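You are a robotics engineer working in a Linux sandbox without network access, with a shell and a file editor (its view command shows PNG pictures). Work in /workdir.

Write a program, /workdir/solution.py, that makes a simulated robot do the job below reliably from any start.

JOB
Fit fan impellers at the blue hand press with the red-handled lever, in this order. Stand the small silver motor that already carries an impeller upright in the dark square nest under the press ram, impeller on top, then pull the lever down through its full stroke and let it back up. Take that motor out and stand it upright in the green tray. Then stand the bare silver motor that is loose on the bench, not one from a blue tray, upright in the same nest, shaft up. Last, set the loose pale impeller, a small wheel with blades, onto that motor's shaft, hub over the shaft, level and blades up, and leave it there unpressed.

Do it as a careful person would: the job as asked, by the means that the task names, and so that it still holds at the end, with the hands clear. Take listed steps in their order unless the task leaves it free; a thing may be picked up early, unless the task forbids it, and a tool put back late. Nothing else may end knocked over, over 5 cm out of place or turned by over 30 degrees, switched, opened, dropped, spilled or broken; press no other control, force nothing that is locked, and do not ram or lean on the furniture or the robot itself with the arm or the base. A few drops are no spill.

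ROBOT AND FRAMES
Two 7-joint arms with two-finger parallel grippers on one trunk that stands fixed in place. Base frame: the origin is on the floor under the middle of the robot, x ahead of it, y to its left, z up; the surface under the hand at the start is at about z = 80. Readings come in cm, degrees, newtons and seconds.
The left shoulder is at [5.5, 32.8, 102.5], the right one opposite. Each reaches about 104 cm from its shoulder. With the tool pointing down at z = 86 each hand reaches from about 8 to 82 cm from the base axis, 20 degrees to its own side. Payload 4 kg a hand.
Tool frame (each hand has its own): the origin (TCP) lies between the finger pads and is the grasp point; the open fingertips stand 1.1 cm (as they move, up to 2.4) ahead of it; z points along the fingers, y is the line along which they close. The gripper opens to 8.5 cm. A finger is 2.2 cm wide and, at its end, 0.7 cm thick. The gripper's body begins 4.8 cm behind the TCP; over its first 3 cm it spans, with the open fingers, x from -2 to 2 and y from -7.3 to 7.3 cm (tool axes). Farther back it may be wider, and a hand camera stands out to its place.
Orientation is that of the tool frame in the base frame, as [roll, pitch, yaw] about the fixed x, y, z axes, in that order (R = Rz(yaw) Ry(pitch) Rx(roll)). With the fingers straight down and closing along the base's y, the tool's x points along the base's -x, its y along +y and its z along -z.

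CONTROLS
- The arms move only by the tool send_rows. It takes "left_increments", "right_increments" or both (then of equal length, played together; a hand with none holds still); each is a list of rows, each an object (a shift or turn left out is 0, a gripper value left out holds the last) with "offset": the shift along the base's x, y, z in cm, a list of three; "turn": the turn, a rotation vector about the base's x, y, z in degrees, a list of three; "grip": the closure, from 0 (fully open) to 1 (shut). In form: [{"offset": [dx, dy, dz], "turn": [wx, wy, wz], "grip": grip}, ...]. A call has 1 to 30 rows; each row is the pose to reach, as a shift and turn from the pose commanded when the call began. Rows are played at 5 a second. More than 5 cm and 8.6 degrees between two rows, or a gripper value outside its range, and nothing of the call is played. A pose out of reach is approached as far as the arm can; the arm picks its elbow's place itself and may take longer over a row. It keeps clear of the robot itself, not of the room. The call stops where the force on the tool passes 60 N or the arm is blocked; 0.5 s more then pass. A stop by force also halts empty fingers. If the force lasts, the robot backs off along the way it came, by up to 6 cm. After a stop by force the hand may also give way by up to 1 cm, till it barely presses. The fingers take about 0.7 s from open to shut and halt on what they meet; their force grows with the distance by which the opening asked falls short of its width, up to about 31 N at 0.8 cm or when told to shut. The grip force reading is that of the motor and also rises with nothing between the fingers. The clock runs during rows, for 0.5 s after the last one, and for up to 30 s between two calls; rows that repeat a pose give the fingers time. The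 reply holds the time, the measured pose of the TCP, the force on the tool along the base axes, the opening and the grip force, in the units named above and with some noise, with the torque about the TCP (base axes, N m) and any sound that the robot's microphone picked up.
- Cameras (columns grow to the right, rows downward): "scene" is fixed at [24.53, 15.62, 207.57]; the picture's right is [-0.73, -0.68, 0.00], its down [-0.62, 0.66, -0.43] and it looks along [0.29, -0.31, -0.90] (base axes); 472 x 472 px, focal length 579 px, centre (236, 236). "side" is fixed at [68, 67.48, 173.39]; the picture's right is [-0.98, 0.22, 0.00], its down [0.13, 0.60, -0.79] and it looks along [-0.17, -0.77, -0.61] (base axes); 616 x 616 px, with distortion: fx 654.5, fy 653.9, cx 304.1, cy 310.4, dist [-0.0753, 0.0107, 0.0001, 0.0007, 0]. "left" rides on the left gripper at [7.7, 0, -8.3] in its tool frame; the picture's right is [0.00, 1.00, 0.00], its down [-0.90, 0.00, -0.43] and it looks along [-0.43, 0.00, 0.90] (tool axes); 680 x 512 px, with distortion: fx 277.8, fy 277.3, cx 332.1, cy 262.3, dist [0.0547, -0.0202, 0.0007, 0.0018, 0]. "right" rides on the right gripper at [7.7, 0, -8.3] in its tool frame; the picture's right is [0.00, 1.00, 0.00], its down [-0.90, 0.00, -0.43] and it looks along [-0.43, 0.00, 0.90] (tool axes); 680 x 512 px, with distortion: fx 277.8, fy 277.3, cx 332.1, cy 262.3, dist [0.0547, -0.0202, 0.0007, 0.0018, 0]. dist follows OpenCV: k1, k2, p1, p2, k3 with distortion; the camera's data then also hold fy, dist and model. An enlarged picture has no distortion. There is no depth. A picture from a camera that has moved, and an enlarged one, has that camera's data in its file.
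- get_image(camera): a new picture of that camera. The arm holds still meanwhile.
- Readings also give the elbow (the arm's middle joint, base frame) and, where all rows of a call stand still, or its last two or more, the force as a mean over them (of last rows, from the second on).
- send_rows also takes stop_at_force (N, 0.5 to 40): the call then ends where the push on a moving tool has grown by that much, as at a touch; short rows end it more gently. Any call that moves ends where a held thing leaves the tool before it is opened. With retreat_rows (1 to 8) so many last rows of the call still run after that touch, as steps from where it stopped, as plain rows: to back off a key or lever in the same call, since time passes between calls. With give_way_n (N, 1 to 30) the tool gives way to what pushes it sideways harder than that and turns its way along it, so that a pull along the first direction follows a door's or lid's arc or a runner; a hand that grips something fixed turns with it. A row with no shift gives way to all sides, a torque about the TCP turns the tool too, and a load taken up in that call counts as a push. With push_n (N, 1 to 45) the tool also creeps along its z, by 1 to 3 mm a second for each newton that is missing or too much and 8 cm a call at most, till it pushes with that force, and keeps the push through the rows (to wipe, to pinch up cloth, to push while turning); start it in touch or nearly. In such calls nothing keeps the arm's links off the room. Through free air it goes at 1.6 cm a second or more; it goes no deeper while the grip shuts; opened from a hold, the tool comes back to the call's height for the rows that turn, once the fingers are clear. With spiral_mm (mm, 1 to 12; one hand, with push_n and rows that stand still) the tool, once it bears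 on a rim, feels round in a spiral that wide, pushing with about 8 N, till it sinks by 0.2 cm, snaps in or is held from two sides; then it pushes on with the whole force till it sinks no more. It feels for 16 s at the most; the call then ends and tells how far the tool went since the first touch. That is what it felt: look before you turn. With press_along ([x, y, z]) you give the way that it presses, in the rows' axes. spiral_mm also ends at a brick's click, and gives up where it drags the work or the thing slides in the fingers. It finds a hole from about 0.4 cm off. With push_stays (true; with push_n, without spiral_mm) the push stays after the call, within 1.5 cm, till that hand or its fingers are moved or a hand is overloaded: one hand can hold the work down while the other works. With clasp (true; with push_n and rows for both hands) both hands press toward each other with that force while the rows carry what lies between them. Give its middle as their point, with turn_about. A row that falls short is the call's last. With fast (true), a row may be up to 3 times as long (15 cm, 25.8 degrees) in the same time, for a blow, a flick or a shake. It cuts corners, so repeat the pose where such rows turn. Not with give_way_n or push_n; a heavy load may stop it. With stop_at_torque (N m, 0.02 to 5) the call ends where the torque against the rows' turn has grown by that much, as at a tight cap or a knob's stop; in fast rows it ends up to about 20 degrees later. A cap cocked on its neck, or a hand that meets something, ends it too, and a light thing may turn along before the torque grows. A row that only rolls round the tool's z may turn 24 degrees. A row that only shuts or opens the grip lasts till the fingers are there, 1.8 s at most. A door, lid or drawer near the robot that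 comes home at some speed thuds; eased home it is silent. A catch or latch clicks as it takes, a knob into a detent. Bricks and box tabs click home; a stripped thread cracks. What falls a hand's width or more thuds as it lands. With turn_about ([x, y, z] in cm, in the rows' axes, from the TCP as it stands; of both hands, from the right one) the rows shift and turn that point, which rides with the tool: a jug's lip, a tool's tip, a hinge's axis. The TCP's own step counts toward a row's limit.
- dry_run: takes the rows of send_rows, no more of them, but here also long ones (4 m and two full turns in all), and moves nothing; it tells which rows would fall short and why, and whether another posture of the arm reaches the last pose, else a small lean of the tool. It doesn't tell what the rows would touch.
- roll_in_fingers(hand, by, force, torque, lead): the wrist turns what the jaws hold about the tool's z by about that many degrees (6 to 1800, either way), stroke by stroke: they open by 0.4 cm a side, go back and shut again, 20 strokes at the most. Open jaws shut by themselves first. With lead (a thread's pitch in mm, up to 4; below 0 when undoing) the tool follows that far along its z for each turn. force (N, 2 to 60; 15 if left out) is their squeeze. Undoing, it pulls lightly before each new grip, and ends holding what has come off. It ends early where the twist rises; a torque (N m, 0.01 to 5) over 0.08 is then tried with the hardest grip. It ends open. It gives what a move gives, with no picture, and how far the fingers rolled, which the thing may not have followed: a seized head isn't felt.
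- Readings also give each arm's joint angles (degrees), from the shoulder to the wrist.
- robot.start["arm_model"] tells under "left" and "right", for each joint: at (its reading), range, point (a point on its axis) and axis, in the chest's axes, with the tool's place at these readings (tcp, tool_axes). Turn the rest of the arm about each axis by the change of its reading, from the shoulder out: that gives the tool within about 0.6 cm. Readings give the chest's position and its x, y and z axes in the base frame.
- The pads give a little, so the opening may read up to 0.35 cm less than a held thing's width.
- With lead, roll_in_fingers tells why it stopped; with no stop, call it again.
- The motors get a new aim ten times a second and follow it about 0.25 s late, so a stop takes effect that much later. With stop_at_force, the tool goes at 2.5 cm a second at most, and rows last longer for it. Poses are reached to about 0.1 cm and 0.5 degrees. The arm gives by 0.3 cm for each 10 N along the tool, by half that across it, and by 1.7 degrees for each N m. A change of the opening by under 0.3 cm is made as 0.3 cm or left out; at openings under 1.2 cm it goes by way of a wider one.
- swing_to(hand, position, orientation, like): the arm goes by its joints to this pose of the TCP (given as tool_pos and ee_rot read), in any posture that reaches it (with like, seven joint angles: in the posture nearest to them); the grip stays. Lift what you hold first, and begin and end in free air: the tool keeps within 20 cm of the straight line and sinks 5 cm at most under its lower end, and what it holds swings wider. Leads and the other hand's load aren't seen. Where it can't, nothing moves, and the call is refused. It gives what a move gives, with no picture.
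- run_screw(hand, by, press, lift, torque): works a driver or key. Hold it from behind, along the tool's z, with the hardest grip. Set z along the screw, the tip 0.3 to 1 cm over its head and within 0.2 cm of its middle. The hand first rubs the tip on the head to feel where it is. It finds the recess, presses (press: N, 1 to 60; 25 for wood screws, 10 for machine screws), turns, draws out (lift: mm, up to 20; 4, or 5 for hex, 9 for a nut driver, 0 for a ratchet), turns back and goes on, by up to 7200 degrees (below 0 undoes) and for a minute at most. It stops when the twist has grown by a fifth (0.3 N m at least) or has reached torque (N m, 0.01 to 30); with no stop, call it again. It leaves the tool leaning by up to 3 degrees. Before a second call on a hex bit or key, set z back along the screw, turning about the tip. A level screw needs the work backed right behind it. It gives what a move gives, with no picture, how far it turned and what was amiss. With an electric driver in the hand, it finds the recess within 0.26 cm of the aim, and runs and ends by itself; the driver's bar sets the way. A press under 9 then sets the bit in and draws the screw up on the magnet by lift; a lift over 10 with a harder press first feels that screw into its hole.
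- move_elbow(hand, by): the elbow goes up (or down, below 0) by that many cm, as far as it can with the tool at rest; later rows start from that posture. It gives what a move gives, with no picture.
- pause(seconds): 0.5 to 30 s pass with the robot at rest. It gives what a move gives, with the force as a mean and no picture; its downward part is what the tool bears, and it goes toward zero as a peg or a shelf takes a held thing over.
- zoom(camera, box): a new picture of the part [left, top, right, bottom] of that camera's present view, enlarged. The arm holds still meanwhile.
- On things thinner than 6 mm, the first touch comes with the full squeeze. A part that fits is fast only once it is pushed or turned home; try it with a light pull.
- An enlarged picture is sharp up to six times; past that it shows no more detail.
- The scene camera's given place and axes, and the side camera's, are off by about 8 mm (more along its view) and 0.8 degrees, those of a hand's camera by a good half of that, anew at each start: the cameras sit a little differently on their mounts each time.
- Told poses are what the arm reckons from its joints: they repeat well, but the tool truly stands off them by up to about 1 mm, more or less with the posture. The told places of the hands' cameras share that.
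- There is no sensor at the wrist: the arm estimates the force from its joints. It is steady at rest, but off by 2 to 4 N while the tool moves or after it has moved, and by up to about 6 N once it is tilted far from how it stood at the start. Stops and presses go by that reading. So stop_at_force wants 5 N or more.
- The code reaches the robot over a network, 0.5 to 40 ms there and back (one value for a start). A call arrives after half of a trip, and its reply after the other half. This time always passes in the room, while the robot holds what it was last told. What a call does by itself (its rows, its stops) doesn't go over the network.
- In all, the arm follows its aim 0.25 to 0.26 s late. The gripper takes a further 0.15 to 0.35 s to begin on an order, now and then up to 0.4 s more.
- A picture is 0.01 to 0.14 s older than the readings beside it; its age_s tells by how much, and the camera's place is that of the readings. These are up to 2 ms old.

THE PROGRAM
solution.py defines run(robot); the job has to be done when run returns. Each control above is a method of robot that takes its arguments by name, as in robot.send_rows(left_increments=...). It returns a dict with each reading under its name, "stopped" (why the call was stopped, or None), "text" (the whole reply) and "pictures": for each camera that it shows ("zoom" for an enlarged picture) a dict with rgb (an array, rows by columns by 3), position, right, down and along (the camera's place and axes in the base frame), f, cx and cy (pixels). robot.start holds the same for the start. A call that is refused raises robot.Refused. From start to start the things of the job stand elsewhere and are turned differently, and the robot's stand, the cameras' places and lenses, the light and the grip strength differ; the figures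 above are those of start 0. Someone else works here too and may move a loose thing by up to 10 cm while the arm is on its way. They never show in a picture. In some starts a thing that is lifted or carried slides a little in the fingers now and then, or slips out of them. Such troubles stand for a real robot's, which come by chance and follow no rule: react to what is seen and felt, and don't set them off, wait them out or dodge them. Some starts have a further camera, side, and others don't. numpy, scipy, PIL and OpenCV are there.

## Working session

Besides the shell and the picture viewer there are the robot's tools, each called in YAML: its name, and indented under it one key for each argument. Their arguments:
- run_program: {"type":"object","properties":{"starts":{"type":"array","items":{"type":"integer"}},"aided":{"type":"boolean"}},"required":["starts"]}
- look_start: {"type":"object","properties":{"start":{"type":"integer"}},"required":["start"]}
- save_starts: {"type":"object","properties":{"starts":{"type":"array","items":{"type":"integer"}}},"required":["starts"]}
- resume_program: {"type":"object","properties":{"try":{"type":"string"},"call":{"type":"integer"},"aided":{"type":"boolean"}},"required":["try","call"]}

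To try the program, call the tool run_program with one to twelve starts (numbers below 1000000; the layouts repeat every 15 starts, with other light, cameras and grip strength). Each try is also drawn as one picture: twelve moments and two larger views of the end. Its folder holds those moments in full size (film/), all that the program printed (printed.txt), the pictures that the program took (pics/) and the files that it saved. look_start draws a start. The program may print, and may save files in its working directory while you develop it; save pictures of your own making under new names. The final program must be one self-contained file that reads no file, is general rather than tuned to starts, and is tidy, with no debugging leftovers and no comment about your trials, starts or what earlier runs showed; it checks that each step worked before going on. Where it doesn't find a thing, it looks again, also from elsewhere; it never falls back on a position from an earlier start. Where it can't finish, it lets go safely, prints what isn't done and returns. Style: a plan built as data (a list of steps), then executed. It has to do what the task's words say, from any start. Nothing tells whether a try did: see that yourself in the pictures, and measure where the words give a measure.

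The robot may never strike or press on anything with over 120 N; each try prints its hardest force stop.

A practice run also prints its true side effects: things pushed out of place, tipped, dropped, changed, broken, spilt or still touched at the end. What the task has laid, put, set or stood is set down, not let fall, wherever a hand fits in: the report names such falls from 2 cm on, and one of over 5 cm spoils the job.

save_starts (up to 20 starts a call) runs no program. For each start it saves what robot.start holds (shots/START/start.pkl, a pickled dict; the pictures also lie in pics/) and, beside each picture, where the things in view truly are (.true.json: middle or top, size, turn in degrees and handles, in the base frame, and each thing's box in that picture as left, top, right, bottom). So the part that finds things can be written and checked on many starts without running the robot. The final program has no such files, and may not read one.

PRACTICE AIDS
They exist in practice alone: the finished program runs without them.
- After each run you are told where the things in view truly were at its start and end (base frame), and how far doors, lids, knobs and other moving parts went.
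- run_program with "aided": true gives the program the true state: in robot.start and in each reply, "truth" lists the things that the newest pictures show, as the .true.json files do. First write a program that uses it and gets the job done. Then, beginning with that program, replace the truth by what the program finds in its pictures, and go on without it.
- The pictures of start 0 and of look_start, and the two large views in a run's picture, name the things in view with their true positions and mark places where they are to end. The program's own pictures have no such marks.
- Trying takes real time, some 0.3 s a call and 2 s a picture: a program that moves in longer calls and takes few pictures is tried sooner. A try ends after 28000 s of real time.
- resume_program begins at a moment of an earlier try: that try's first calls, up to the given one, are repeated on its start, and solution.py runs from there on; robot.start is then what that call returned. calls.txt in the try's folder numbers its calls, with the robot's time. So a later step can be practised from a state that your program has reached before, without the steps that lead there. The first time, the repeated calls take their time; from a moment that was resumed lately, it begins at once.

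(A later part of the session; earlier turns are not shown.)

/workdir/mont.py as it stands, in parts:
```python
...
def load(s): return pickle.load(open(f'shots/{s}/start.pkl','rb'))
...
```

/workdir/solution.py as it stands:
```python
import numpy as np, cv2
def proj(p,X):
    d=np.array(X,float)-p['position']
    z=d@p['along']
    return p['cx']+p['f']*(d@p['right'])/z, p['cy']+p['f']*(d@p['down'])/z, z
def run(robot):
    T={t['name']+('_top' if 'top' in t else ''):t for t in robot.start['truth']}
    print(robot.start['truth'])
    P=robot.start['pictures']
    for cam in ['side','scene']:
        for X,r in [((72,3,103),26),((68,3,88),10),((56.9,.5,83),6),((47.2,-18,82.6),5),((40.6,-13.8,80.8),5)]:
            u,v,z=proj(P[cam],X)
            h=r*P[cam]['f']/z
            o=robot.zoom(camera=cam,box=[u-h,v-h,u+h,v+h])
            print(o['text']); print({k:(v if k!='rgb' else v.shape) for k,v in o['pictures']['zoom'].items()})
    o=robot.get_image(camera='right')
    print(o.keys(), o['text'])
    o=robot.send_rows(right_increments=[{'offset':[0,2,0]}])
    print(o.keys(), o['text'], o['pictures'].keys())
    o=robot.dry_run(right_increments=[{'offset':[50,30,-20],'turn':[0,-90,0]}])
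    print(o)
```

```bash
cd /workdir; sed -i 's/box=\[u-h,v-h,u+h,v+h\]/box=[float(np.clip(a,0,P[cam]["rgb"].shape[0])) for a in (u-h,v-h,u+h,v+h)]/' solution.py
```

```text
(no output)
```

run_program:
  starts: [0]
  aided: true

```text
start 0: the program ran to its end; ended at 1 s after 13 calls; force stops 0; side effects: none; picture: runs/003_start0/film.png
truly, at the start (base frame, cm): motor with loose impeller middle [56.9, 0.5, 82.6], turned 3.0 degrees; arbor press nest top [68.0, 3.0, 83.8], turned -90.0 degrees; arbor press lever middle [74.5, -3.0, 116.3], turned to -0.0 degrees (shut 0.0, open 100.0); passed tray top [49.2, -45.5, 80.4], turned -92.0 degrees; untested small motor middle [47.2, -18.0, 82.6], turned 145.0 degrees; unchecked impeller middle [40.6, -13.8, 80.8], turned 82.0 degrees; motor tester ram middle [70.0, -30.0, 103.9], slid to 0.0 (shut 0.0, open 8.5); passed tray middle [49.2, -45.5, 81.5], turned -92.0 degrees; motor tester power switch middle [67.5, -42.7, 84.8], turned to 0.0 degrees (shut 0.0, open 70.0); arbor press ram middle [68.0, 3.0, 106.5], slid to -0.0 (shut 0.0, open 6.0); motor tester start button middle [68.1, -48.0, 84.5], slid to -0.0 (shut 0.0, open 0.4)
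truly, at the end (base frame, cm): motor with loose impeller middle [56.9, 0.5, 82.6], turned 3.0 degrees; arbor press nest top [68.0, 3.0, 83.8], turned -90.0 degrees; arbor press lever middle [74.5, -3.0, 116.3], turned to -0.0 degrees (shut 0.0, open 100.0); passed tray top [49.2, -45.5, 80.4], turned -92.0 degrees; untested small motor middle [47.2, -18.0, 82.6], turned 145.0 degrees; unchecked impeller middle [40.6, -13.8, 80.8], turned 82.0 degrees; motor tester ram middle [70.0, -30.0, 103.9], slid to 0.0 (shut 0.0, open 8.5); passed tray middle [49.2, -45.5, 81.5], turned -92.0 degrees; motor tester power switch middle [67.5, -42.7, 84.8], turned to 0.0 degrees (shut 0.0, open 70.0); arbor press ram middle [68.0, 3.0, 106.5], slid to -0.0 (shut 0.0, open 6.0)
truly, parts that move: arbor press lever turns from 0 (shut) to 100 (open) degrees: -0 at the start, -0 to -0 on the way, -0 at the end; motor tester ram slides from 0 (shut) to 85 (open) mm: 0 at the start, 0 to 0 on the way, 0 at the end; motor tester power switch turns from 0 (shut) to 70 (open) degrees: 0 at the start, 0 to 0 on the way, 0 at the end; arbor press ram slides from 0 (shut) to 60 (open) mm: -0 at the start, -0 to -0 on the way, -0 at the end; motor tester start button slides from 0 (shut) to 4 (open) mm: -0 at the start, -0 to -0 on the way, -0 at the end
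th', 'right_gripper_force', 'right_joint angles', 'right_elbow', "right joints allow a turn about the tool's z of", 'chest position', 'chest axes', 'truth', 'pictures']) time: 1.2
left_tool_pos: [37.33, 33.5, 112.94]
left_ee_rot: [180.0, 0.0, -180.0]
left_force: [0.0, 0.3, -0.3]
left_ft_torque: [-0.02, -0.08, -0.09]
left_grip_width: 8.53
left_gripper_force: 0.0
left_joint angles: [-106.4, -14.7, -83.2, 89.8, -14.6, 91.9, -157.1]
left_elbow: [8.1, 21.81, 143.0]
right_tool_pos: [37.33, -31.55, 112.94]
right_ee_rot: [-179.9, 0.0, 180.0]
right_force: [0.3, -0.2, -0.5]
right_ft_torque: [-0.12, -0.14, -0.05]
right_grip_width: 8.53
right_gripper_force: 0.0
right_joint angles: [-104.8, -19.5, -78.6, 89.8, -19.1, 93.9, -154.4]
right_elbow: [8.7, -18.6, 141.9]
right joints allow a turn about the tool's z of: [50.0, -350.0]
chest position: [0.01, -0.0, 102.48]
chest axes: [[1.0, 0.0, 0.0], [0.0, 1.0, 0.0], [0.0, 0.0, 1.0]] dict_keys([])
{'stopped': None, 'text': 'every row is in reach', 'every row is in reach': '', 'truth': [{'name': 'motor with loose impeller', 'centre': [56.9, 0.5, 82.6], 'size': [2.8, 2.8, 5.3], 'yaw': 3.0, 'tilt': 0, 'foot_top_z': [80.0, 85.3]}, {'name': 'arbor press nest', 'top': [68.0, 3.0, 83.8], 'size': [4.2, 4.2], 'yaw': -90.0}, {'name': 'arbor press lever', 'centre': [74.5, -3.0, 116.3], 'handles': [[76.3, -3.0, 122.1]], 'moves': 'turns', 'axis': [0.0, -1.0, 0.0], 'pivot': [71.0, -3.0, 104.9], 'now': -0.0, 'shut_open': [0.0, 100.0]}, {'name': 'passed tray', 'top': [49.2, -45.5, 80.4], 'size': [22.8, 15.8], 'yaw': -92.0}, {'name': 'untested small motor', 'centre': [47.2, -18.0, 82.6], 'size': [2.8, 2.8, 5.3], 'yaw': 145.0, 'tilt': 0, 'foot_top_z': [80.0, 85.3]}, {'name': 'unchecked impeller', 'centre': [40.6, -13.8, 80.8], 'size': [5.2, 5.2, 1.6], 'yaw': 82.0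, 'tilt': 0, 'foot_top_z': [80.0, 81.5]}, {'name': 'motor tester ram', 'centre': [70.0, -30.0, 103.9], 'moves': 'slides', 'axis': [0.0, 0.0, -1.0], 'now': 0.0, 'shut_open': [0.0, 8.5]}, {'name': 'passed tray', 'centre': [49.2, -45.5, 81.5], 'size': [24.0, 17.0, 3.0], 'yaw': -92.0, 'tilt': 0, 'foot_top_z': [80.0, 83.0]}, {'name': 'motor tester power switch', 'centre': [67.5, -42.7, 84.8], 'handles': [[67.1, -42.7, 84.8]], 'moves': 'turns', 'axis': [1.0, 0.0, 0.0], 'pivot': [69.0, -42.7, 84.8], 'now': 0.0, 'shut_open': [0.0, 70.0]}, {'name': 'arbor press ram', 'centre': [68.0, 3.0, 106.5], 'moves': 'slides', 'axis': [0.0, 0.0, -1.0], 'now': -0.0, 'shut_open': [0.0, 6.0]}], 'pictures': {}}
```

```bash
cd /workdir; ls runs/003_start0 runs/003_start0/pics; cat runs/003_start0/calls.txt; grep -n "rgb" runs/003_start0/printed.txt | cut -c1-500; grep -n -A30 dict_keys runs/003_start0/printed.txt | head -30 | cut -c1-700
cat > tile.py <<'E'
import sys,cv2,numpy as np
out=sys.argv[1]; n=int(sys.argv[2]); H=int(sys.argv[3]); fs=sys.argv[4:]
ims=[]
for f in fs:
    im=cv2.imread(f); s=H/im.shape[0]
    im=cv2.resize(im,None,fx=s,fy=s,interpolation=cv2.INTER_AREA if s<1 else cv2.INTER_CUBIC)
    cv2.putText(im,'/'.join(f.split('/')[-3:]).replace('/pics','')[-32:],(4,16),0,.5,(0,255,255),1)
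    ims.append(im)
w=max(i.shape[1] for i in ims); h=max(i.shape[0] for i in ims)
ims=[np.pad(i,((0,h-i.shape[0]),(0,w-i.shape[1]),(0,0))) for i in ims]
while len(ims)%n: ims.append(ims[0]*0)
cv2.imwrite(out,np.vstack([np.hstack(ims[i:i+n]) for i in range(0,len(ims),n)]))
E
python3 tile.py v/t.png 4 480 runs/003_start0/pics/*zoom*.png
```

```text
runs/003_start0:
calls.txt
film
film.png
pics
printed.txt
solution.py

runs/003_start0/pics:
000_left.json
000_left.png
000_right.json
000_right.png
000_scene.json
000_scene.png
000_side.json
000_side.png
001_zoom.json
001_zoom.png
002_zoom.json
002_zoom.png
003_zoom.json
003_zoom.png
004_zoom.json
004_zoom.png
005_zoom.json
005_zoom.png
006_zoom.json
006_zoom.png
007_zoom.json
007_zoom.png
008_zoom.json
008_zoom.png
009_zoom.json
009_zoom.png
010_zoom.json
010_zoom.png
011_right.json
011_right.png
1 0.1 s zoom
2 0.1 s zoom
3 0.2 s zoom
4 0.2 s zoom
5 0.2 s zoom
6 0.3 s zoom
7 0.3 s zoom
8 0.4 s zoom
9 0.4 s zoom
10 0.5 s zoom
11 0.5 s get_image
12 1.2 s send_rows
13 1.3 s dry_run
3:{'position': array([ 68.  ,  67.48, 173.39]), 'right': array([-0.9765,  0.2155,  0.    ]), 'down': array([ 0.1313,  0.5951, -0.7929]), 'along': array([-0.1709, -0.7743, -0.6094]), 'f': 1076.4, 'cx': 518.1, 'cy': 95.6, 'age_s': 0.021, 'rgb': (616, 616, 3)}
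5:{'position': array([ 68.  ,  67.48, 173.39]), 'right': array([-0.9765,  0.2155,  0.    ]), 'down': array([ 0.1313,  0.5951, -0.7929]), 'along': array([-0.1709, -0.7743, -0.6094]), 'f': 3049.2, 'cx': 729.6, 'cy': -580.3, 'age_s': 0.028, 'rgb': (616, 616, 3)}
7:{'position': array([ 68.  ,  67.48, 173.39]), 'right': array([-0.9765,  0.2155,  0.    ]), 'down': array([ 0.1313,  0.5951, -0.7929]), 'along': array([-0.1709, -0.7743, -0.6094]), 'f': 5469.6, 'cx': 490.3, 'cy': -1229.3, 'age_s': 0.045, 'rgb': (616, 616, 3)}
9:{'position': array([ 68.  ,  67.48, 173.39]), 'right': array([-0.9765,  0.2155,  0.    ]), 'down': array([ 0.1313,  0.5951, -0.7929]), 'along': array([-0.1709, -0.7743, -0.6094]), 'f': 7664.5, 'cx': 191.8, 'cy': -822.7, 'age_s': 0.051, 'rgb': (616, 616, 3)}
11:{'position': array([ 68.  ,  67.48, 173.39]), 'right': array([-0.9765,  0.2155,  0.    ]), 'down': array([ 0.1313,  0.5951, -0.7929]), 'along': array([-0.1709, -0.7743, -0.6094]), 'f': 7567.4, 'cx': -257.8, 'cy': -1005.6, 'age_s': 0.035, 'rgb': (616, 616, 3)}
13:{'position': array([ 24.53,  15.62, 207.57]), 'right': array([-0.7301, -0.6834,  0.    ]), 'down': array([-0.6172,  0.6594, -0.4292]), 'along': array([ 0.2933, -0.3133, -0.9032]), 'f': 1019.5, 'cx': 415.5, 'cy': 170.1, 'age_s': 0.021, 'rgb': (472, 472, 3)}
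15:{'position': array([ 24.53,  15.62, 207.57]), 'right': array([-0.7301, -0.6834,  0.    ]), 'down': array([-0.6172,  0.6594, -0.4292]), 'along': array([ 0.2933, -0.3133, -0.9032]), 'f': 2942.1, 'cx': 781.4, 'cy': -145.3, 'age_s': 0.028, 'rgb': (472, 472, 3)}
17:{'position': array([ 24.53,  15.62, 207.57]), 'right': array([-0.7301, -0.6834,  0.    ]), 'down': array([-0.6172,  0.6594, -0.4292]), 'along': array([ 0.2933, -0.3133, -0.9032]), 'f': 4978.6, 'cx': 758.7, 'cy': -687.8, 'age_s': 0.034, 'rgb': (472, 472, 3)}
19:{'position': array([ 24.53,  15.62, 207.57]), 'right': array([-0.7301, -0.6834,  0.    ]), 'down': array([-0.6172,  0.6594, -0.4292]), 'along': array([ 0.2933, -0.3133, -0.9032]), 'f': 6128.4, 'cx': -66.7, 'cy': -587.9, 'age_s': 0.041, 'rgb': (472, 472, 3)}
21:{'position': array([ 24.53,  15.62, 207.57]), 'right': array([-0.7301, -0.6834,  0.    ]), 'down': array([-0.6172,  0.6594, -0.4292]), 'along': array([ 0.2933, -0.3133, -0.9032]), 'f': 6060.4, 'cx': -159.1, 'cy': -948.2, 'age_s': 0.048, 'rgb': (472, 472, 3)}
22:dict_keys(['stopped', 'text', 'taken', 'truth', 'pictures']) taken
23:dict_keys(['stopped', 'text', 'time', 'left_tool_pos', 'left_ee_rot', 'left_force', 'left_ft_torque', 'left_grip_width', 'left_gripper_force', 'left_joint angles', 'left_elbow', 'right_tool_pos', 'right_ee_rot', 'right_force', 'right_ft_torque', 'right_grip_width', 'right_gripper_force', 'right_joint angles', 'right_elbow', "right joints allow a turn about the tool's z of", 'chest position', 'chest axes', 'truth', 'pictures']) time: 1.2
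24-left_tool_pos: [37.33, 33.5, 112.94]
25-left_ee_rot: [180.0, 0.0, -180.0]
26-left_force: [0.0, 0.3, -0.3]
27-left_ft_torque: [-0.02, -0.08, -0.09]
28-left_grip_width: 8.53
29-left_gripper_force: 0.0
30-left_joint angles: [-106.4, -14.7, -83.2, 89.8, -14.6, 91.9, -157.1]
31-left_elbow: [8.1, 21.81, 143.0]
32-right_tool_pos: [37.33, -31.55, 112.94]
33-right_ee_rot: [-179.9, 0.0, 180.0]
34-right_force: [0.3, -0.2, -0.5]
35-right_ft_torque: [-0.12, -0.14, -0.05]
36-right_grip_width: 8.53
37-right_gripper_force: 0.0
38-right_joint angles: [-104.8, -19.5, -78.6, 89.8, -19.1, 93.9, -154.4]
39-right_elbow: [8.7, -18.6, 141.9]
40-right joints allow a turn about the tool's z of: [50.0, -350.0]
41-chest position: [0.01, -0.0, 102.48]
42:chest axes: [[1.0, 0.0, 0.0], [0.0, 1.0, 0.0], [0.0, 0.0, 1.0]] dict_keys([])
43-{'stopped': None, 'text': 'every row is in reach', 'every row is in reach': '', 'truth': [{'name': 'motor with loose impeller', 'centre': [56.9, 0.5, 82.6], 'size': [2.8, 2.8, 5.3], 'yaw': 3.0, 'tilt': 0, 'foot_top_z': [80.0, 85.3]}, {'name': 'arbor press nest', 'top': [68.0, 3.0, 83.8], 'size': [4.2, 4.2], 'yaw': -90.0}, {'name': 'arbor press lever', 'centre': [74.5, -3.0, 116.3], 'handles': [[76.3, -3.0, 122.1]], 'moves': 'turns', 'axis': [0.0, -1.0, 0.0], 'pivot': [71.0, -3.0, 104.9], 'now': -0.0, 'shut_open': [0.0, 100.0]}, {'name': 'passed tray', 'top': [49.2, -45.5, 80.4], 'size': [22.8, 15.8], 'yaw': -92.0}, {'name': 'untested small motor', 'centre': [47.2, -18.0, 82.6], 'size': [2
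```

View /workdir/v/t.png

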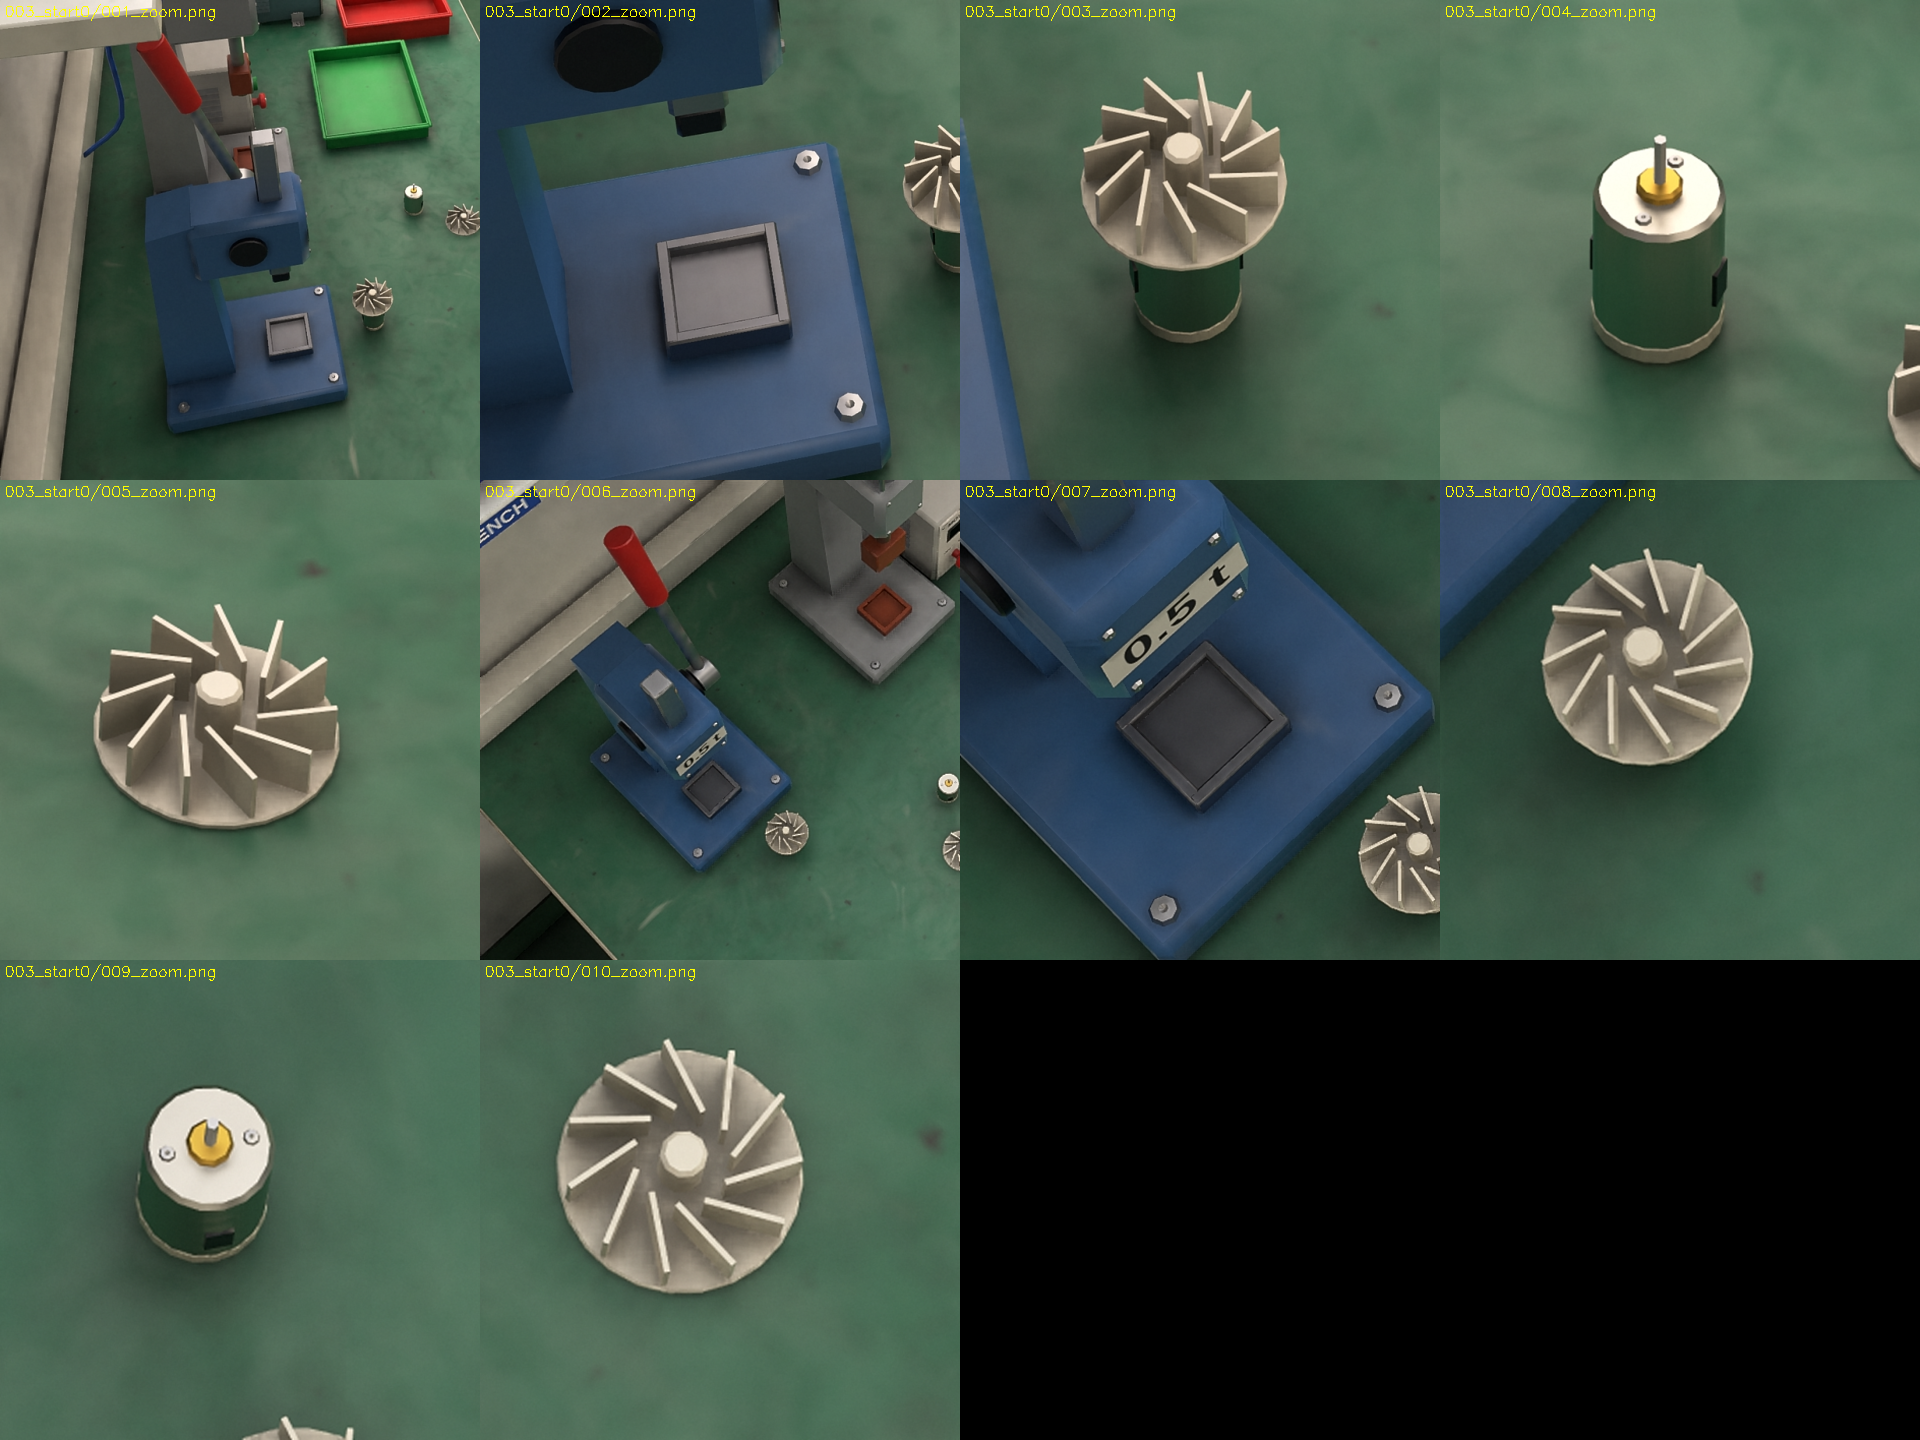

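```bash
cd /workdir; mkdir -p dev; cat > dev/base.py <<'E'
import numpy as np, cv2
from scipy.spatial.transform import Rotation as Rot
def rotv(v): return Rot.from_rotvec(np.asarray(v,float),degrees=True).as_matrix()
def tool_R(yaw,tilt):
    """tilt from straight down; camera ahead/on top"""
    y,t=np.radians([yaw,tilt]); h=np.array([np.cos(y),np.sin(y),0]); up=np.array([0,0,1.])
    z=np.sin(t)*h-np.cos(t)*up; x=np.cos(t)*h+np.sin(t)*up
    return np.column_stack([x,np.cross(z,x),z])
class Kin:
    def __init__(s,start,hand):
        m=start['arm_model'][hand]; C=np.array(start['chest axes']).T; c=np.array(start['chest position'])
        s.at=np.array(m['at']); s.rng=np.array(m['range']); s.pt=np.array(m['point'])@C.T+c
        s.ax=np.array(m['axis'])@C.T; s.ax/=np.linalg.norm(s.ax,axis=1)[:,None]
        s.tcp=C@np.array(m['tcp'])+c; s.R0=C@np.array(m['tool_axes']).T
    def fk(s,q):
        R=np.eye(3); t=np.zeros(3); P=[];A=[]
        for p,a,d in zip(s.pt,s.ax,np.radians(np.asarray(q)-s.at)):
            P.append(R@p+t);A.append(R@a)
            r=cv2.Rodrigues(a*d)[0]; t=t+R@(p-r@p); R=R@r
        return R@s.tcp+t,R@s.R0,np.array(P),np.array(A)
    def ik(s,p,R,q,it=80):
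        q=np.array(q,float)
        for _ in range(it):
            p0,R0,P,A=s.fk(q)
            e=np.r_[p-p0,30*cv2.Rodrigues(R@R0.T)[0].ravel()]
            if np.linalg.norm(e)<.02: return q
            J=np.vstack([np.cross(A,p0-P).T,30*A.T])
            d=np.degrees(J.T@np.linalg.solve(J@J.T+4*np.eye(6),e))
            q=np.clip(q+d*min(1,20/np.abs(d).max()),s.rng[:,0]+3,s.rng[:,1]-3)
        return None
class Arm:
    def __init__(s,robot,hand,st):
        s.r=robot;s.h=hand;s.st=st
    @property
    def o(s): return s.st['o']
    @property
    def p(s): return np.array(s.o[s.h+'_tool_pos'])
    @property
    def R(s): return Rot.from_euler('xyz',s.o[s.h+'_ee_rot'],degrees=True).as_matrix()
    @property
    def q(s): return np.array(s.o[s.h+'_joint angles'])
    def show(s,tag=''):
        o=s.o;h=s.h
        print(tag,h[0],o.get('time'),o[h+'_tool_pos'],o[h+'_ee_rot'],'F',o[h+'_force'],'w',o[h+'_grip_width'],o[h+'_gripper_force'],'q',np.round(s.q).astype(int).tolist(),o['stopped'] or '',o.get('sound',''))
    def path(s,poses,grip=None,**kw):
        p0,R0=s.p,s.R
        rows=[{'offset':(np.array(p)-p0).tolist(),'turn':Rot.from_matrix(R@R0.T).as_rotvec(degrees=True).tolist()} for p,R in poses]
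        if grip is not None:
            for r in rows: r['grip']=grip
        s.st['o']=s.r.send_rows(**{s.h+'_increments':rows},**kw); return s.o
    def go(s,p,R=None,step=3.,grip=None,**kw):
        p=np.array(p,float)
        R=s.R if R is None else R
        while True:
            p0,R0=s.p,s.R; w=Rot.from_matrix(R@R0.T).as_rotvec(degrees=True)
            n=int(max(1,np.ceil(np.linalg.norm(p-p0)/step),np.ceil(np.linalg.norm(w)/7)))
            s.path([(p0+(p-p0)*k/n,rotv(w*k/n)@R0) for k in range(1,min(n,30)+1)],grip,**kw)
            if n<=30 or s.o['stopped']: return s.o
    def grip(s,g):
        s.st['o']=s.r.send_rows(**{s.h+'_increments':[{'grip':g}]}); return s.o
    def swing(s,p,R,like=None):
        kw={} if like is None else {'like':[float(a) for a in like]}
        s.st['o']=s.r.swing_to(hand=s.h,position=[float(a) for a in p],orientation=Rot.from_matrix(R).as_euler('xyz',degrees=True).tolist(),**kw); return s.o
def proj(p,X):
    d=np.array(X,float)-p['position']; z=d@p['along']
    x,y=(d@p['right'])/z,(d@p['down'])/z
    if 'dist' in p:
        k1,k2,p1,p2,k3=p['dist']; r2=x*x+y*y; g=1+k1*r2+k2*r2*r2+k3*r2**3
        x,y=x*g+2*p1*x*y+p2*(r2+2*x*x),y*g+p1*(r2+2*y*y)+2*p2*x*y
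    return p['cx']+p['f']*x,p['cy']+p.get('fy',p['f'])*y,z
def zoom_at(robot,cam,X,r,pic=None):
    pic=pic or robot.get_image(camera=cam)['pictures'][cam]
    u,v,z=proj(pic,X); H,W=pic['rgb'].shape[:2]; h=r*pic['f']/z; w=h*W/H
    return robot.zoom(camera=cam,box=[float(np.clip(u-w,0,W)),float(np.clip(v-h,0,H)),float(np.clip(u+w,0,W)),float(np.clip(v+h,0,H))])
def truth(o): return {t['name']+('_top' if 'top' in t else ''):t for t in o['truth']}
E
cat > dev/k1.py <<'E'
import sys,pickle; sys.path.insert(0,'dev')
from base import *
d=pickle.load(open('shots/0/start.pkl','rb'))
rng=np.random.default_rng(0)
for h in ['left','right']:
  K=Kin(d,h)
  for p,yaw,tilt in [((68,3,86),0,70),((50,0,105),0,45),((76,-3,122),0,70)]:
    print(h,p,yaw,tilt)
    S=[]
    for i in range(60):
        q=K.ik(np.array(p,float),tool_R(yaw,tilt),rng.uniform(K.rng[:,0],K.rng[:,1]))
        if q is not None: S.append((K.fk(q)[2][3],q))
    S.sort(key=lambda a:-a[0][2])
    for e,q in S[:6]: print('  ',np.round(e),np.round(q))
E
python3 dev/k1.py
```

```text
left (68, 3, 86) 0 70
   [ 31.   9. 126.] [  44.   55.    2.  106.  131.   56. -167.]
   [ 29.   7. 126.] [-135.  -55. -172.  106.  134.   52. -171.]
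   [ 34.  12. 126.] [-146.  -56.  172.  107.  -45.  -61.   18.]
   [ 29.   7. 126.] [-134.  -56. -170.  106.  134.   51. -172.]
   [ 28.   6. 126.] [ 51.  56.  13. 107. -49. -50.   6.]
   [ 37.  15. 125.] [-153.  -57.  162.  107.  136.   67. -156.]
left (50, 0, 105) 0 45
   [ 13.  23. 143.] [-134.  -17.  172.  103. -122.  -45.   89.]
   [ 13.  23. 143.] [-134.  -17.  172.  103. -122.  -45.   89.]
   [ 13.  23. 143.] [-134.  -17.  172.  103.   58.   45.  -91.]
   [ 15.  24. 143.] [ 49.  18.  -9. 102.  58.  48. -93.]
   [ 11.  21. 143.] [  69.   17.   17.  103. -131.  -42.   94.]
   [ 11.  21. 143.] [  71.   17.   19.  103. -132.  -41.   94.]
left (76, -3, 122) 0 70
   [ 24.  18. 137.] [-145.  -34.  172.   65.   74.   42.  -81.]
   [ 24.  18. 137.] [  43.   34.    3.   65. -112.  -40.  100.]
   [ 23.  17. 137.] [ 44.  34.   6.  65.  66.  39. -79.]
   [ 23.  17. 137.] [  45.   34.    6.   65. -115.  -39.  101.]
   [ 23.  17. 137.] [  45.   34.    7.   65. -115.  -39.  101.]
   [ 25.  19. 137.] [-148.  -34.  167.   65.   77.   44.  -82.]
right (68, 3, 86) 0 70
   [ 32.  -8. 125.] [  45.   58.   -4.   97.  123.   57. -156.]
   [ 27.  -4. 125.] [ 55.  58.  12.  98. -60. -47.  17.]
   [ 22.   0. 123.] [  65.   60.   28.   98.  119.   37. -172.]
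   [ 40. -17. 121.] [ 26.  65. -36.  97. -48. -77.  40.]
   [ 41. -17. 121.] [  26.   65.  -36.   97.  132.   77. -140.]
   [ 41. -18. 120.] [ 24.  66. -38.  97. -47. -78.  42.]
right (50, 0, 105) 0 45
   [ 13. -23. 143.] [-134.  -17.  172.  103.   58.   45.  -91.]
   [ 14. -24. 143.] [  51.   18.   -7.  103. -123.  -48.   87.]
   [ 11. -22. 143.] [  67.   17.   14.  103. -130.  -42.   93.]
   [ 11. -21. 143.] [-121.  -17. -172.  103. -128.  -42.   94.]
   [ 11. -21. 143.] [-121.  -17. -172.  103. -128.  -42.   94.]
   [ 11. -21. 143.] [-121.  -17. -172.  103. -128.  -42.   94.]
right (76, -3, 122) 0 70
   [ 23. -22. 140.] [-151.  -28.  172.   75.   77.   36.  -84.]
   [ 23. -22. 139.] [-151.  -28.  172.   74.   77.   36.  -84.]
   [ 23. -22. 139.] [-151.  -28.  172.   75. -103.  -36.   96.]
   [ 23. -23. 139.] [-154.  -29.  167.   75. -100.  -38.   95.]
   [ 21. -19. 139.] [-142.  -29. -172.   74.   67.   30.  -80.]
   [ 21. -19. 139.] [-142.  -29. -172.   74.   67.   30.  -80.]
```

```bash
cd /workdir; cat > dev/e1.py <<'E'
def run(robot):
    st={'o':robot.start}
    L,Rr=Arm(robot,'left',st),Arm(robot,'right',st)
    KL,KR=Kin(robot.start,'left'),Kin(robot.start,'right')
    p,R=np.array([50,3,105.]),tool_R(0,60)
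    q=KL.ik(p,R,[44,30,2,106,-47,-56,13]); print(q)
    L.swing(p,R,q); L.show(); print(st['o']['text'])
    L.go([52,3,98],tool_R(0,90)); L.show()
    robot.get_image(camera='left')
    zoom_at(robot,'left',[68,3,97],16)
    zoom_at(robot,'side',[46,3,100],16)
    p,R=np.array([50,-22,100.]),tool_R(90,65)
    q=KR.ik(p,R,[10,30,2,106,90,56,-60]); print(q)
    try:
        Rr.swing(p,R,q); Rr.show()
    except robot.Refused as e: print(e)
    robot.get_image(camera='right')
    zoom_at(robot,'right',[45,3,101],11)
    zoom_at(robot,'right',[72,3,100],22)
    L.grip(0.65); L.show()
    zoom_at(robot,'right',[48,3,101],8)
    zoom_at(robot,'scene',[46,3,100],14)
    robot.get_image(camera='left')
    robot.get_image(camera='side')
E
cat dev/base.py dev/e1.py > solution.py
```

```text
(no output)
```

run_program:
  starts: [0]

```text
start 0: the program ran to its end; ended at 25 s after 20 calls; force stops 1, the hardest at 71 N; side effects: motor test ram is still touched; picture: runs/004_start0/film.png
truly, at the start (base frame, cm): motor with loose impeller middle [56.9, 0.5, 82.6], turned 3.0 degrees; arbor press nest top [68.0, 3.0, 83.8], turned -90.0 degrees; arbor press lever middle [74.5, -3.0, 116.3], turned to -0.0 degrees (shut 0.0, open 100.0); passed tray top [49.2, -45.5, 80.4], turned -92.0 degrees; untested small motor middle [47.2, -18.0, 82.6], turned 145.0 degrees; unchecked impeller middle [40.6, -13.8, 80.8], turned 82.0 degrees; motor tester ram middle [70.0, -30.0, 103.9], slid to 0.0 (shut 0.0, open 8.5); passed tray middle [49.2, -45.5, 81.5], turned -92.0 degrees; motor tester power switch middle [67.5, -42.7, 84.8], turned to 0.0 degrees (shut 0.0, open 70.0); arbor press ram middle [68.0, 3.0, 106.5], slid to -0.0 (shut 0.0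, open 6.0); motor tester start button middle [68.1, -48.0, 84.5], slid to -0.0 (shut 0.0, open 0.4)
truly, at the end (base frame, cm): motor with loose impeller middle [56.9, 0.5, 82.6], turned 3.0 degrees; arbor press nest top [68.0, 3.0, 83.8], turned -90.0 degrees; arbor press lever middle [74.5, -3.0, 116.3], turned to -0.0 degrees (shut 0.0, open 100.0); passed tray top [49.2, -45.5, 80.4], turned -92.0 degrees; untested small motor middle [47.2, -18.0, 82.6], turned 145.0 degrees; unchecked impeller middle [40.6, -13.8, 80.8], turned 82.0 degrees; motor tester ram middle [70.0, -30.0, 103.9], slid to 0.03 (shut 0.0, open 8.5); impeller middle [56.9, 0.5, 85.5], slid to 0.0 (shut 0.0, open 0.5); arbor press ram middle [68.0, 3.0, 106.5], slid to -0.0 (shut 0.0, open 6.0); motor tester power switch middle [67.5, -42.7, 84.8], turned to 0.0 degrees (shut 0.0, open 70.0); motor tester start button middle [68.1, -48.0, 84.5], slid to -0.0 (shut 0.0, open 0.4); passed tray middle [49.2, -45.5, 81.5], turned -92.0 degrees; motor bench tools drawer middle [42.0, -23.0, 69.0], slid to 0.0 (shut 0.0, open 35.2); small motor middle [81.6, -27.1, 147.5], turned -175.0 degrees; parts tray middle [84.7, -29.7, 146.5], turned -88.0 degrees; small motor middle [81.5, -21.9, 147.5], turned -93.0 degrees
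truly, parts that move: arbor press lever turns from 0 (shut) to 100 (open) degrees: -0 at the start, -0 to -0 on the way, -0 at the end; motor tester ram slides from 0 (shut) to 85 (open) mm: 0 at the start, 0 to 0.3 on the way, 0.3 at the end; motor tester power switch turns from 0 (shut) to 70 (open) degrees: 0 at the start, 0 to 0 on the way, 0 at the end; arbor press ram slides from 0 (shut) to 60 (open) mm: -0 at the start, -0 to -0 on the way, -0 at the end; motor tester start button slides from 0 (shut) to 4 (open) mm: -0 at the start, -0 to -0 on the way, -0 at the end; impeller slides from 0 (shut) to 5 (open) mm: 0 at the start, 0 to 0 on the way, 0 at the end; motor bench tools drawer slides from 0 (shut) to 352 (open) mm: 0 at the start, 0 to 0 on the way, 0 at the end
[ 58.78447395  17.10093698  -1.53685652 117.93847073 -93.41623551
 -49.20520915  54.47347537]
 l 11.4 [50.06, 3.0, 104.98] [179.4, -59.9, 0.5] F [1.4, -0.3, -0.4] w 8.53 0.1 q [57, 17, -4, 118, -93, -50, 54]  
time: 11.4
left_tool_pos: [50.06, 3.0, 104.98]
left_ee_rot: [179.4, -59.9, 0.5]
left_force: [1.4, -0.3, -0.4]
left_ft_torque: [-0.26, -0.15, -0.04]
left_grip_width: 8.53
left_gripper_force: 0.1
left_joint angles: [56.9, 17.1, -3.6, 117.9, -93.1, -49.5, 54.3]
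left_elbow: [13.19, 23.0, 142.7]
right_tool_pos: [37.34, -33.56, 112.94]
right_ee_rot: [179.9, 0.0, -179.9]
right_force: [-1.1, 0.5, -0.7]
right_ft_torque: [-0.2, -0.31, 0.11]
right_grip_width: 8.53
right_gripper_force: 0.0
right_joint angles: [-107.8, -17.9, -80.0, 89.9, -17.8, 93.2, -152.6]
right_elbow: [9.11, -19.81, 142.3]
chest position: [0.01, -0.0, 102.48]
chest axes: [[1.0, 0.0, 0.0], [0.0, 1.0, 0.0], [0.0, 0.0, 1.0]]
 l 13.0 [51.93, 2.97, 98.05] [35.5, -90.0, 144.6] F [0.6, -0.5, 0.0] w 8.53 0.1 q [66, 50, 3, 128, -64, -87, 1]  
[-20.15449088  37.35925301   1.71047595  99.17253877 121.5046168
 -86.16212716 -39.5415714 ]
 r 22.8 [65.92, -27.18, 107.26] [-168.4, -74.2, 20.1] F [-3.9, 0.4, -0.1] w 8.6 0.5 q [-39, 28, -30, 118, 63, -41, -28] stopped (right hand): the force on the tool passed its limit at 71 N (the readings are from after the stop); the commanded pose is now the measured one 
 l 24.5 [51.89, 3.01, 98.07] [3.3, -90.0, 176.9] F [0.4, 0.1, -0.9] w 3.0 0.1 q [66, 50, 3, 128, -64, -87, 1]
```

```bash
cd /workdir; ls runs/004_start0/pics | grep png | tr '\n' ' '; cat runs/004_start0/calls.txt | tr '\n' ';'; python3 tile.py v/t.png 3 480 $(ls runs/004_start0/pics/*.png | grep -E "001_|003_|005_|006_|014_|015_")
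```

```text
000_left.png 000_right.png 000_scene.png 000_side.png 004_left.png 005_left.png 006_zoom.png 007_side.png 008_zoom.png 011_right.png 012_right.png 013_zoom.png 014_right.png 015_zoom.png 017_right.png 018_zoom.png 019_scene.png 020_zoom.png 021_left.png 022_side.png 1 11.4 s swing_to;2 13.0 s send_rows;3 13.0 s get_image;4 13.1 s get_image;5 13.1 s zoom;6 13.2 s get_image;7 13.2 s zoom;8 22.8 s swing_to;9 22.8 s get_image;10 22.9 s get_image;11 22.9 s zoom;12 22.9 s get_image;13 23.0 s zoom;14 24.5 s send_rows;15 24.6 s get_image;16 24.6 s zoom;17 24.6 s get_image;18 24.7 s zoom;19 24.7 s get_image;20 24.8 s get_image;
```

View /workdir/v/t.png

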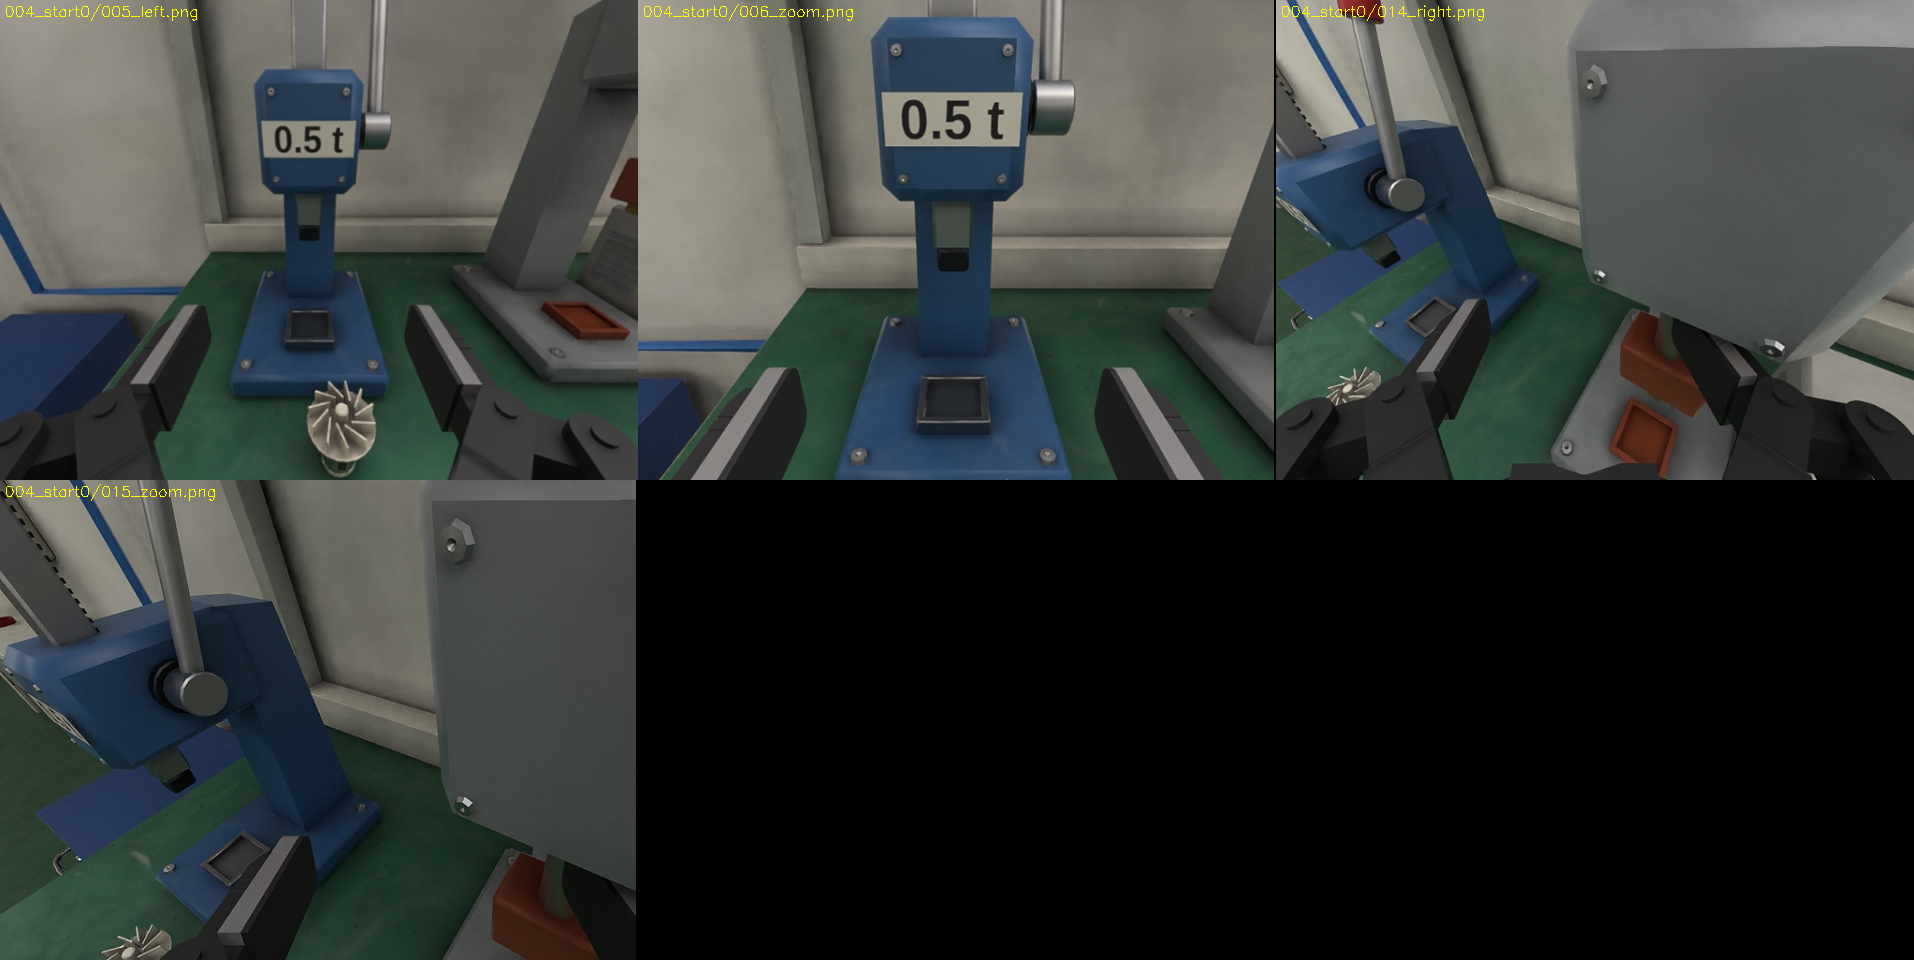

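```bash
cd /workdir; cat > dev/e1.py <<'E'
def run(robot):
    st={'o':robot.start}
    L,Rr=Arm(robot,'left',st),Arm(robot,'right',st)
    KL,KR=Kin(robot.start,'left'),Kin(robot.start,'right')
    p,R=np.array([42,-30,118.]),tool_R(40,20)
    q=KR.ik(p,R,[20,10,0,100,0,50,20]); print(q)
    Rr.swing(p,R,q); Rr.show()
    p,R=np.array([42,30,118.]),tool_R(-20,20)
    q=KL.ik(p,R,[20,10,0,100,0,50,20]); print(q)
    L.swing(p,R,q); L.show()
    L.go([50,3,105],tool_R(-20,60)); L.show()
    L.go([52,3,98],tool_R(0,89)); L.show()
    Rr.go([45,-25,110],tool_R(80,45)); Rr.show()
    Rr.go([45,-20,95],tool_R(90,89)); Rr.show()
    robot.get_image(camera='right')
    zoom_at(robot,'right',[43,3,101],11)
    L.grip(0.65); L.show()
    zoom_at(robot,'right',[43,3,101],11)
    zoom_at(robot,'scene',[44,3,100],14)
    L.grip(0.0); L.show()
    zoom_at(robot,'scene',[44,3,100],14)
    zoom_at(robot,'side',[44,3,100],14)
    Rr.go([50,-20,98],tool_R(55,89)); Rr.show()
    robot.get_image(camera='right')
    Rr.go([50,-20,115],tool_R(45,89)); Rr.show()
    robot.get_image(camera='right')
    L.go([52,3,115],tool_R(0,89)); L.show()
    robot.get_image(camera='left')
E
cat dev/base.py dev/e1.py > solution.py
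```

```text
(no output)
```

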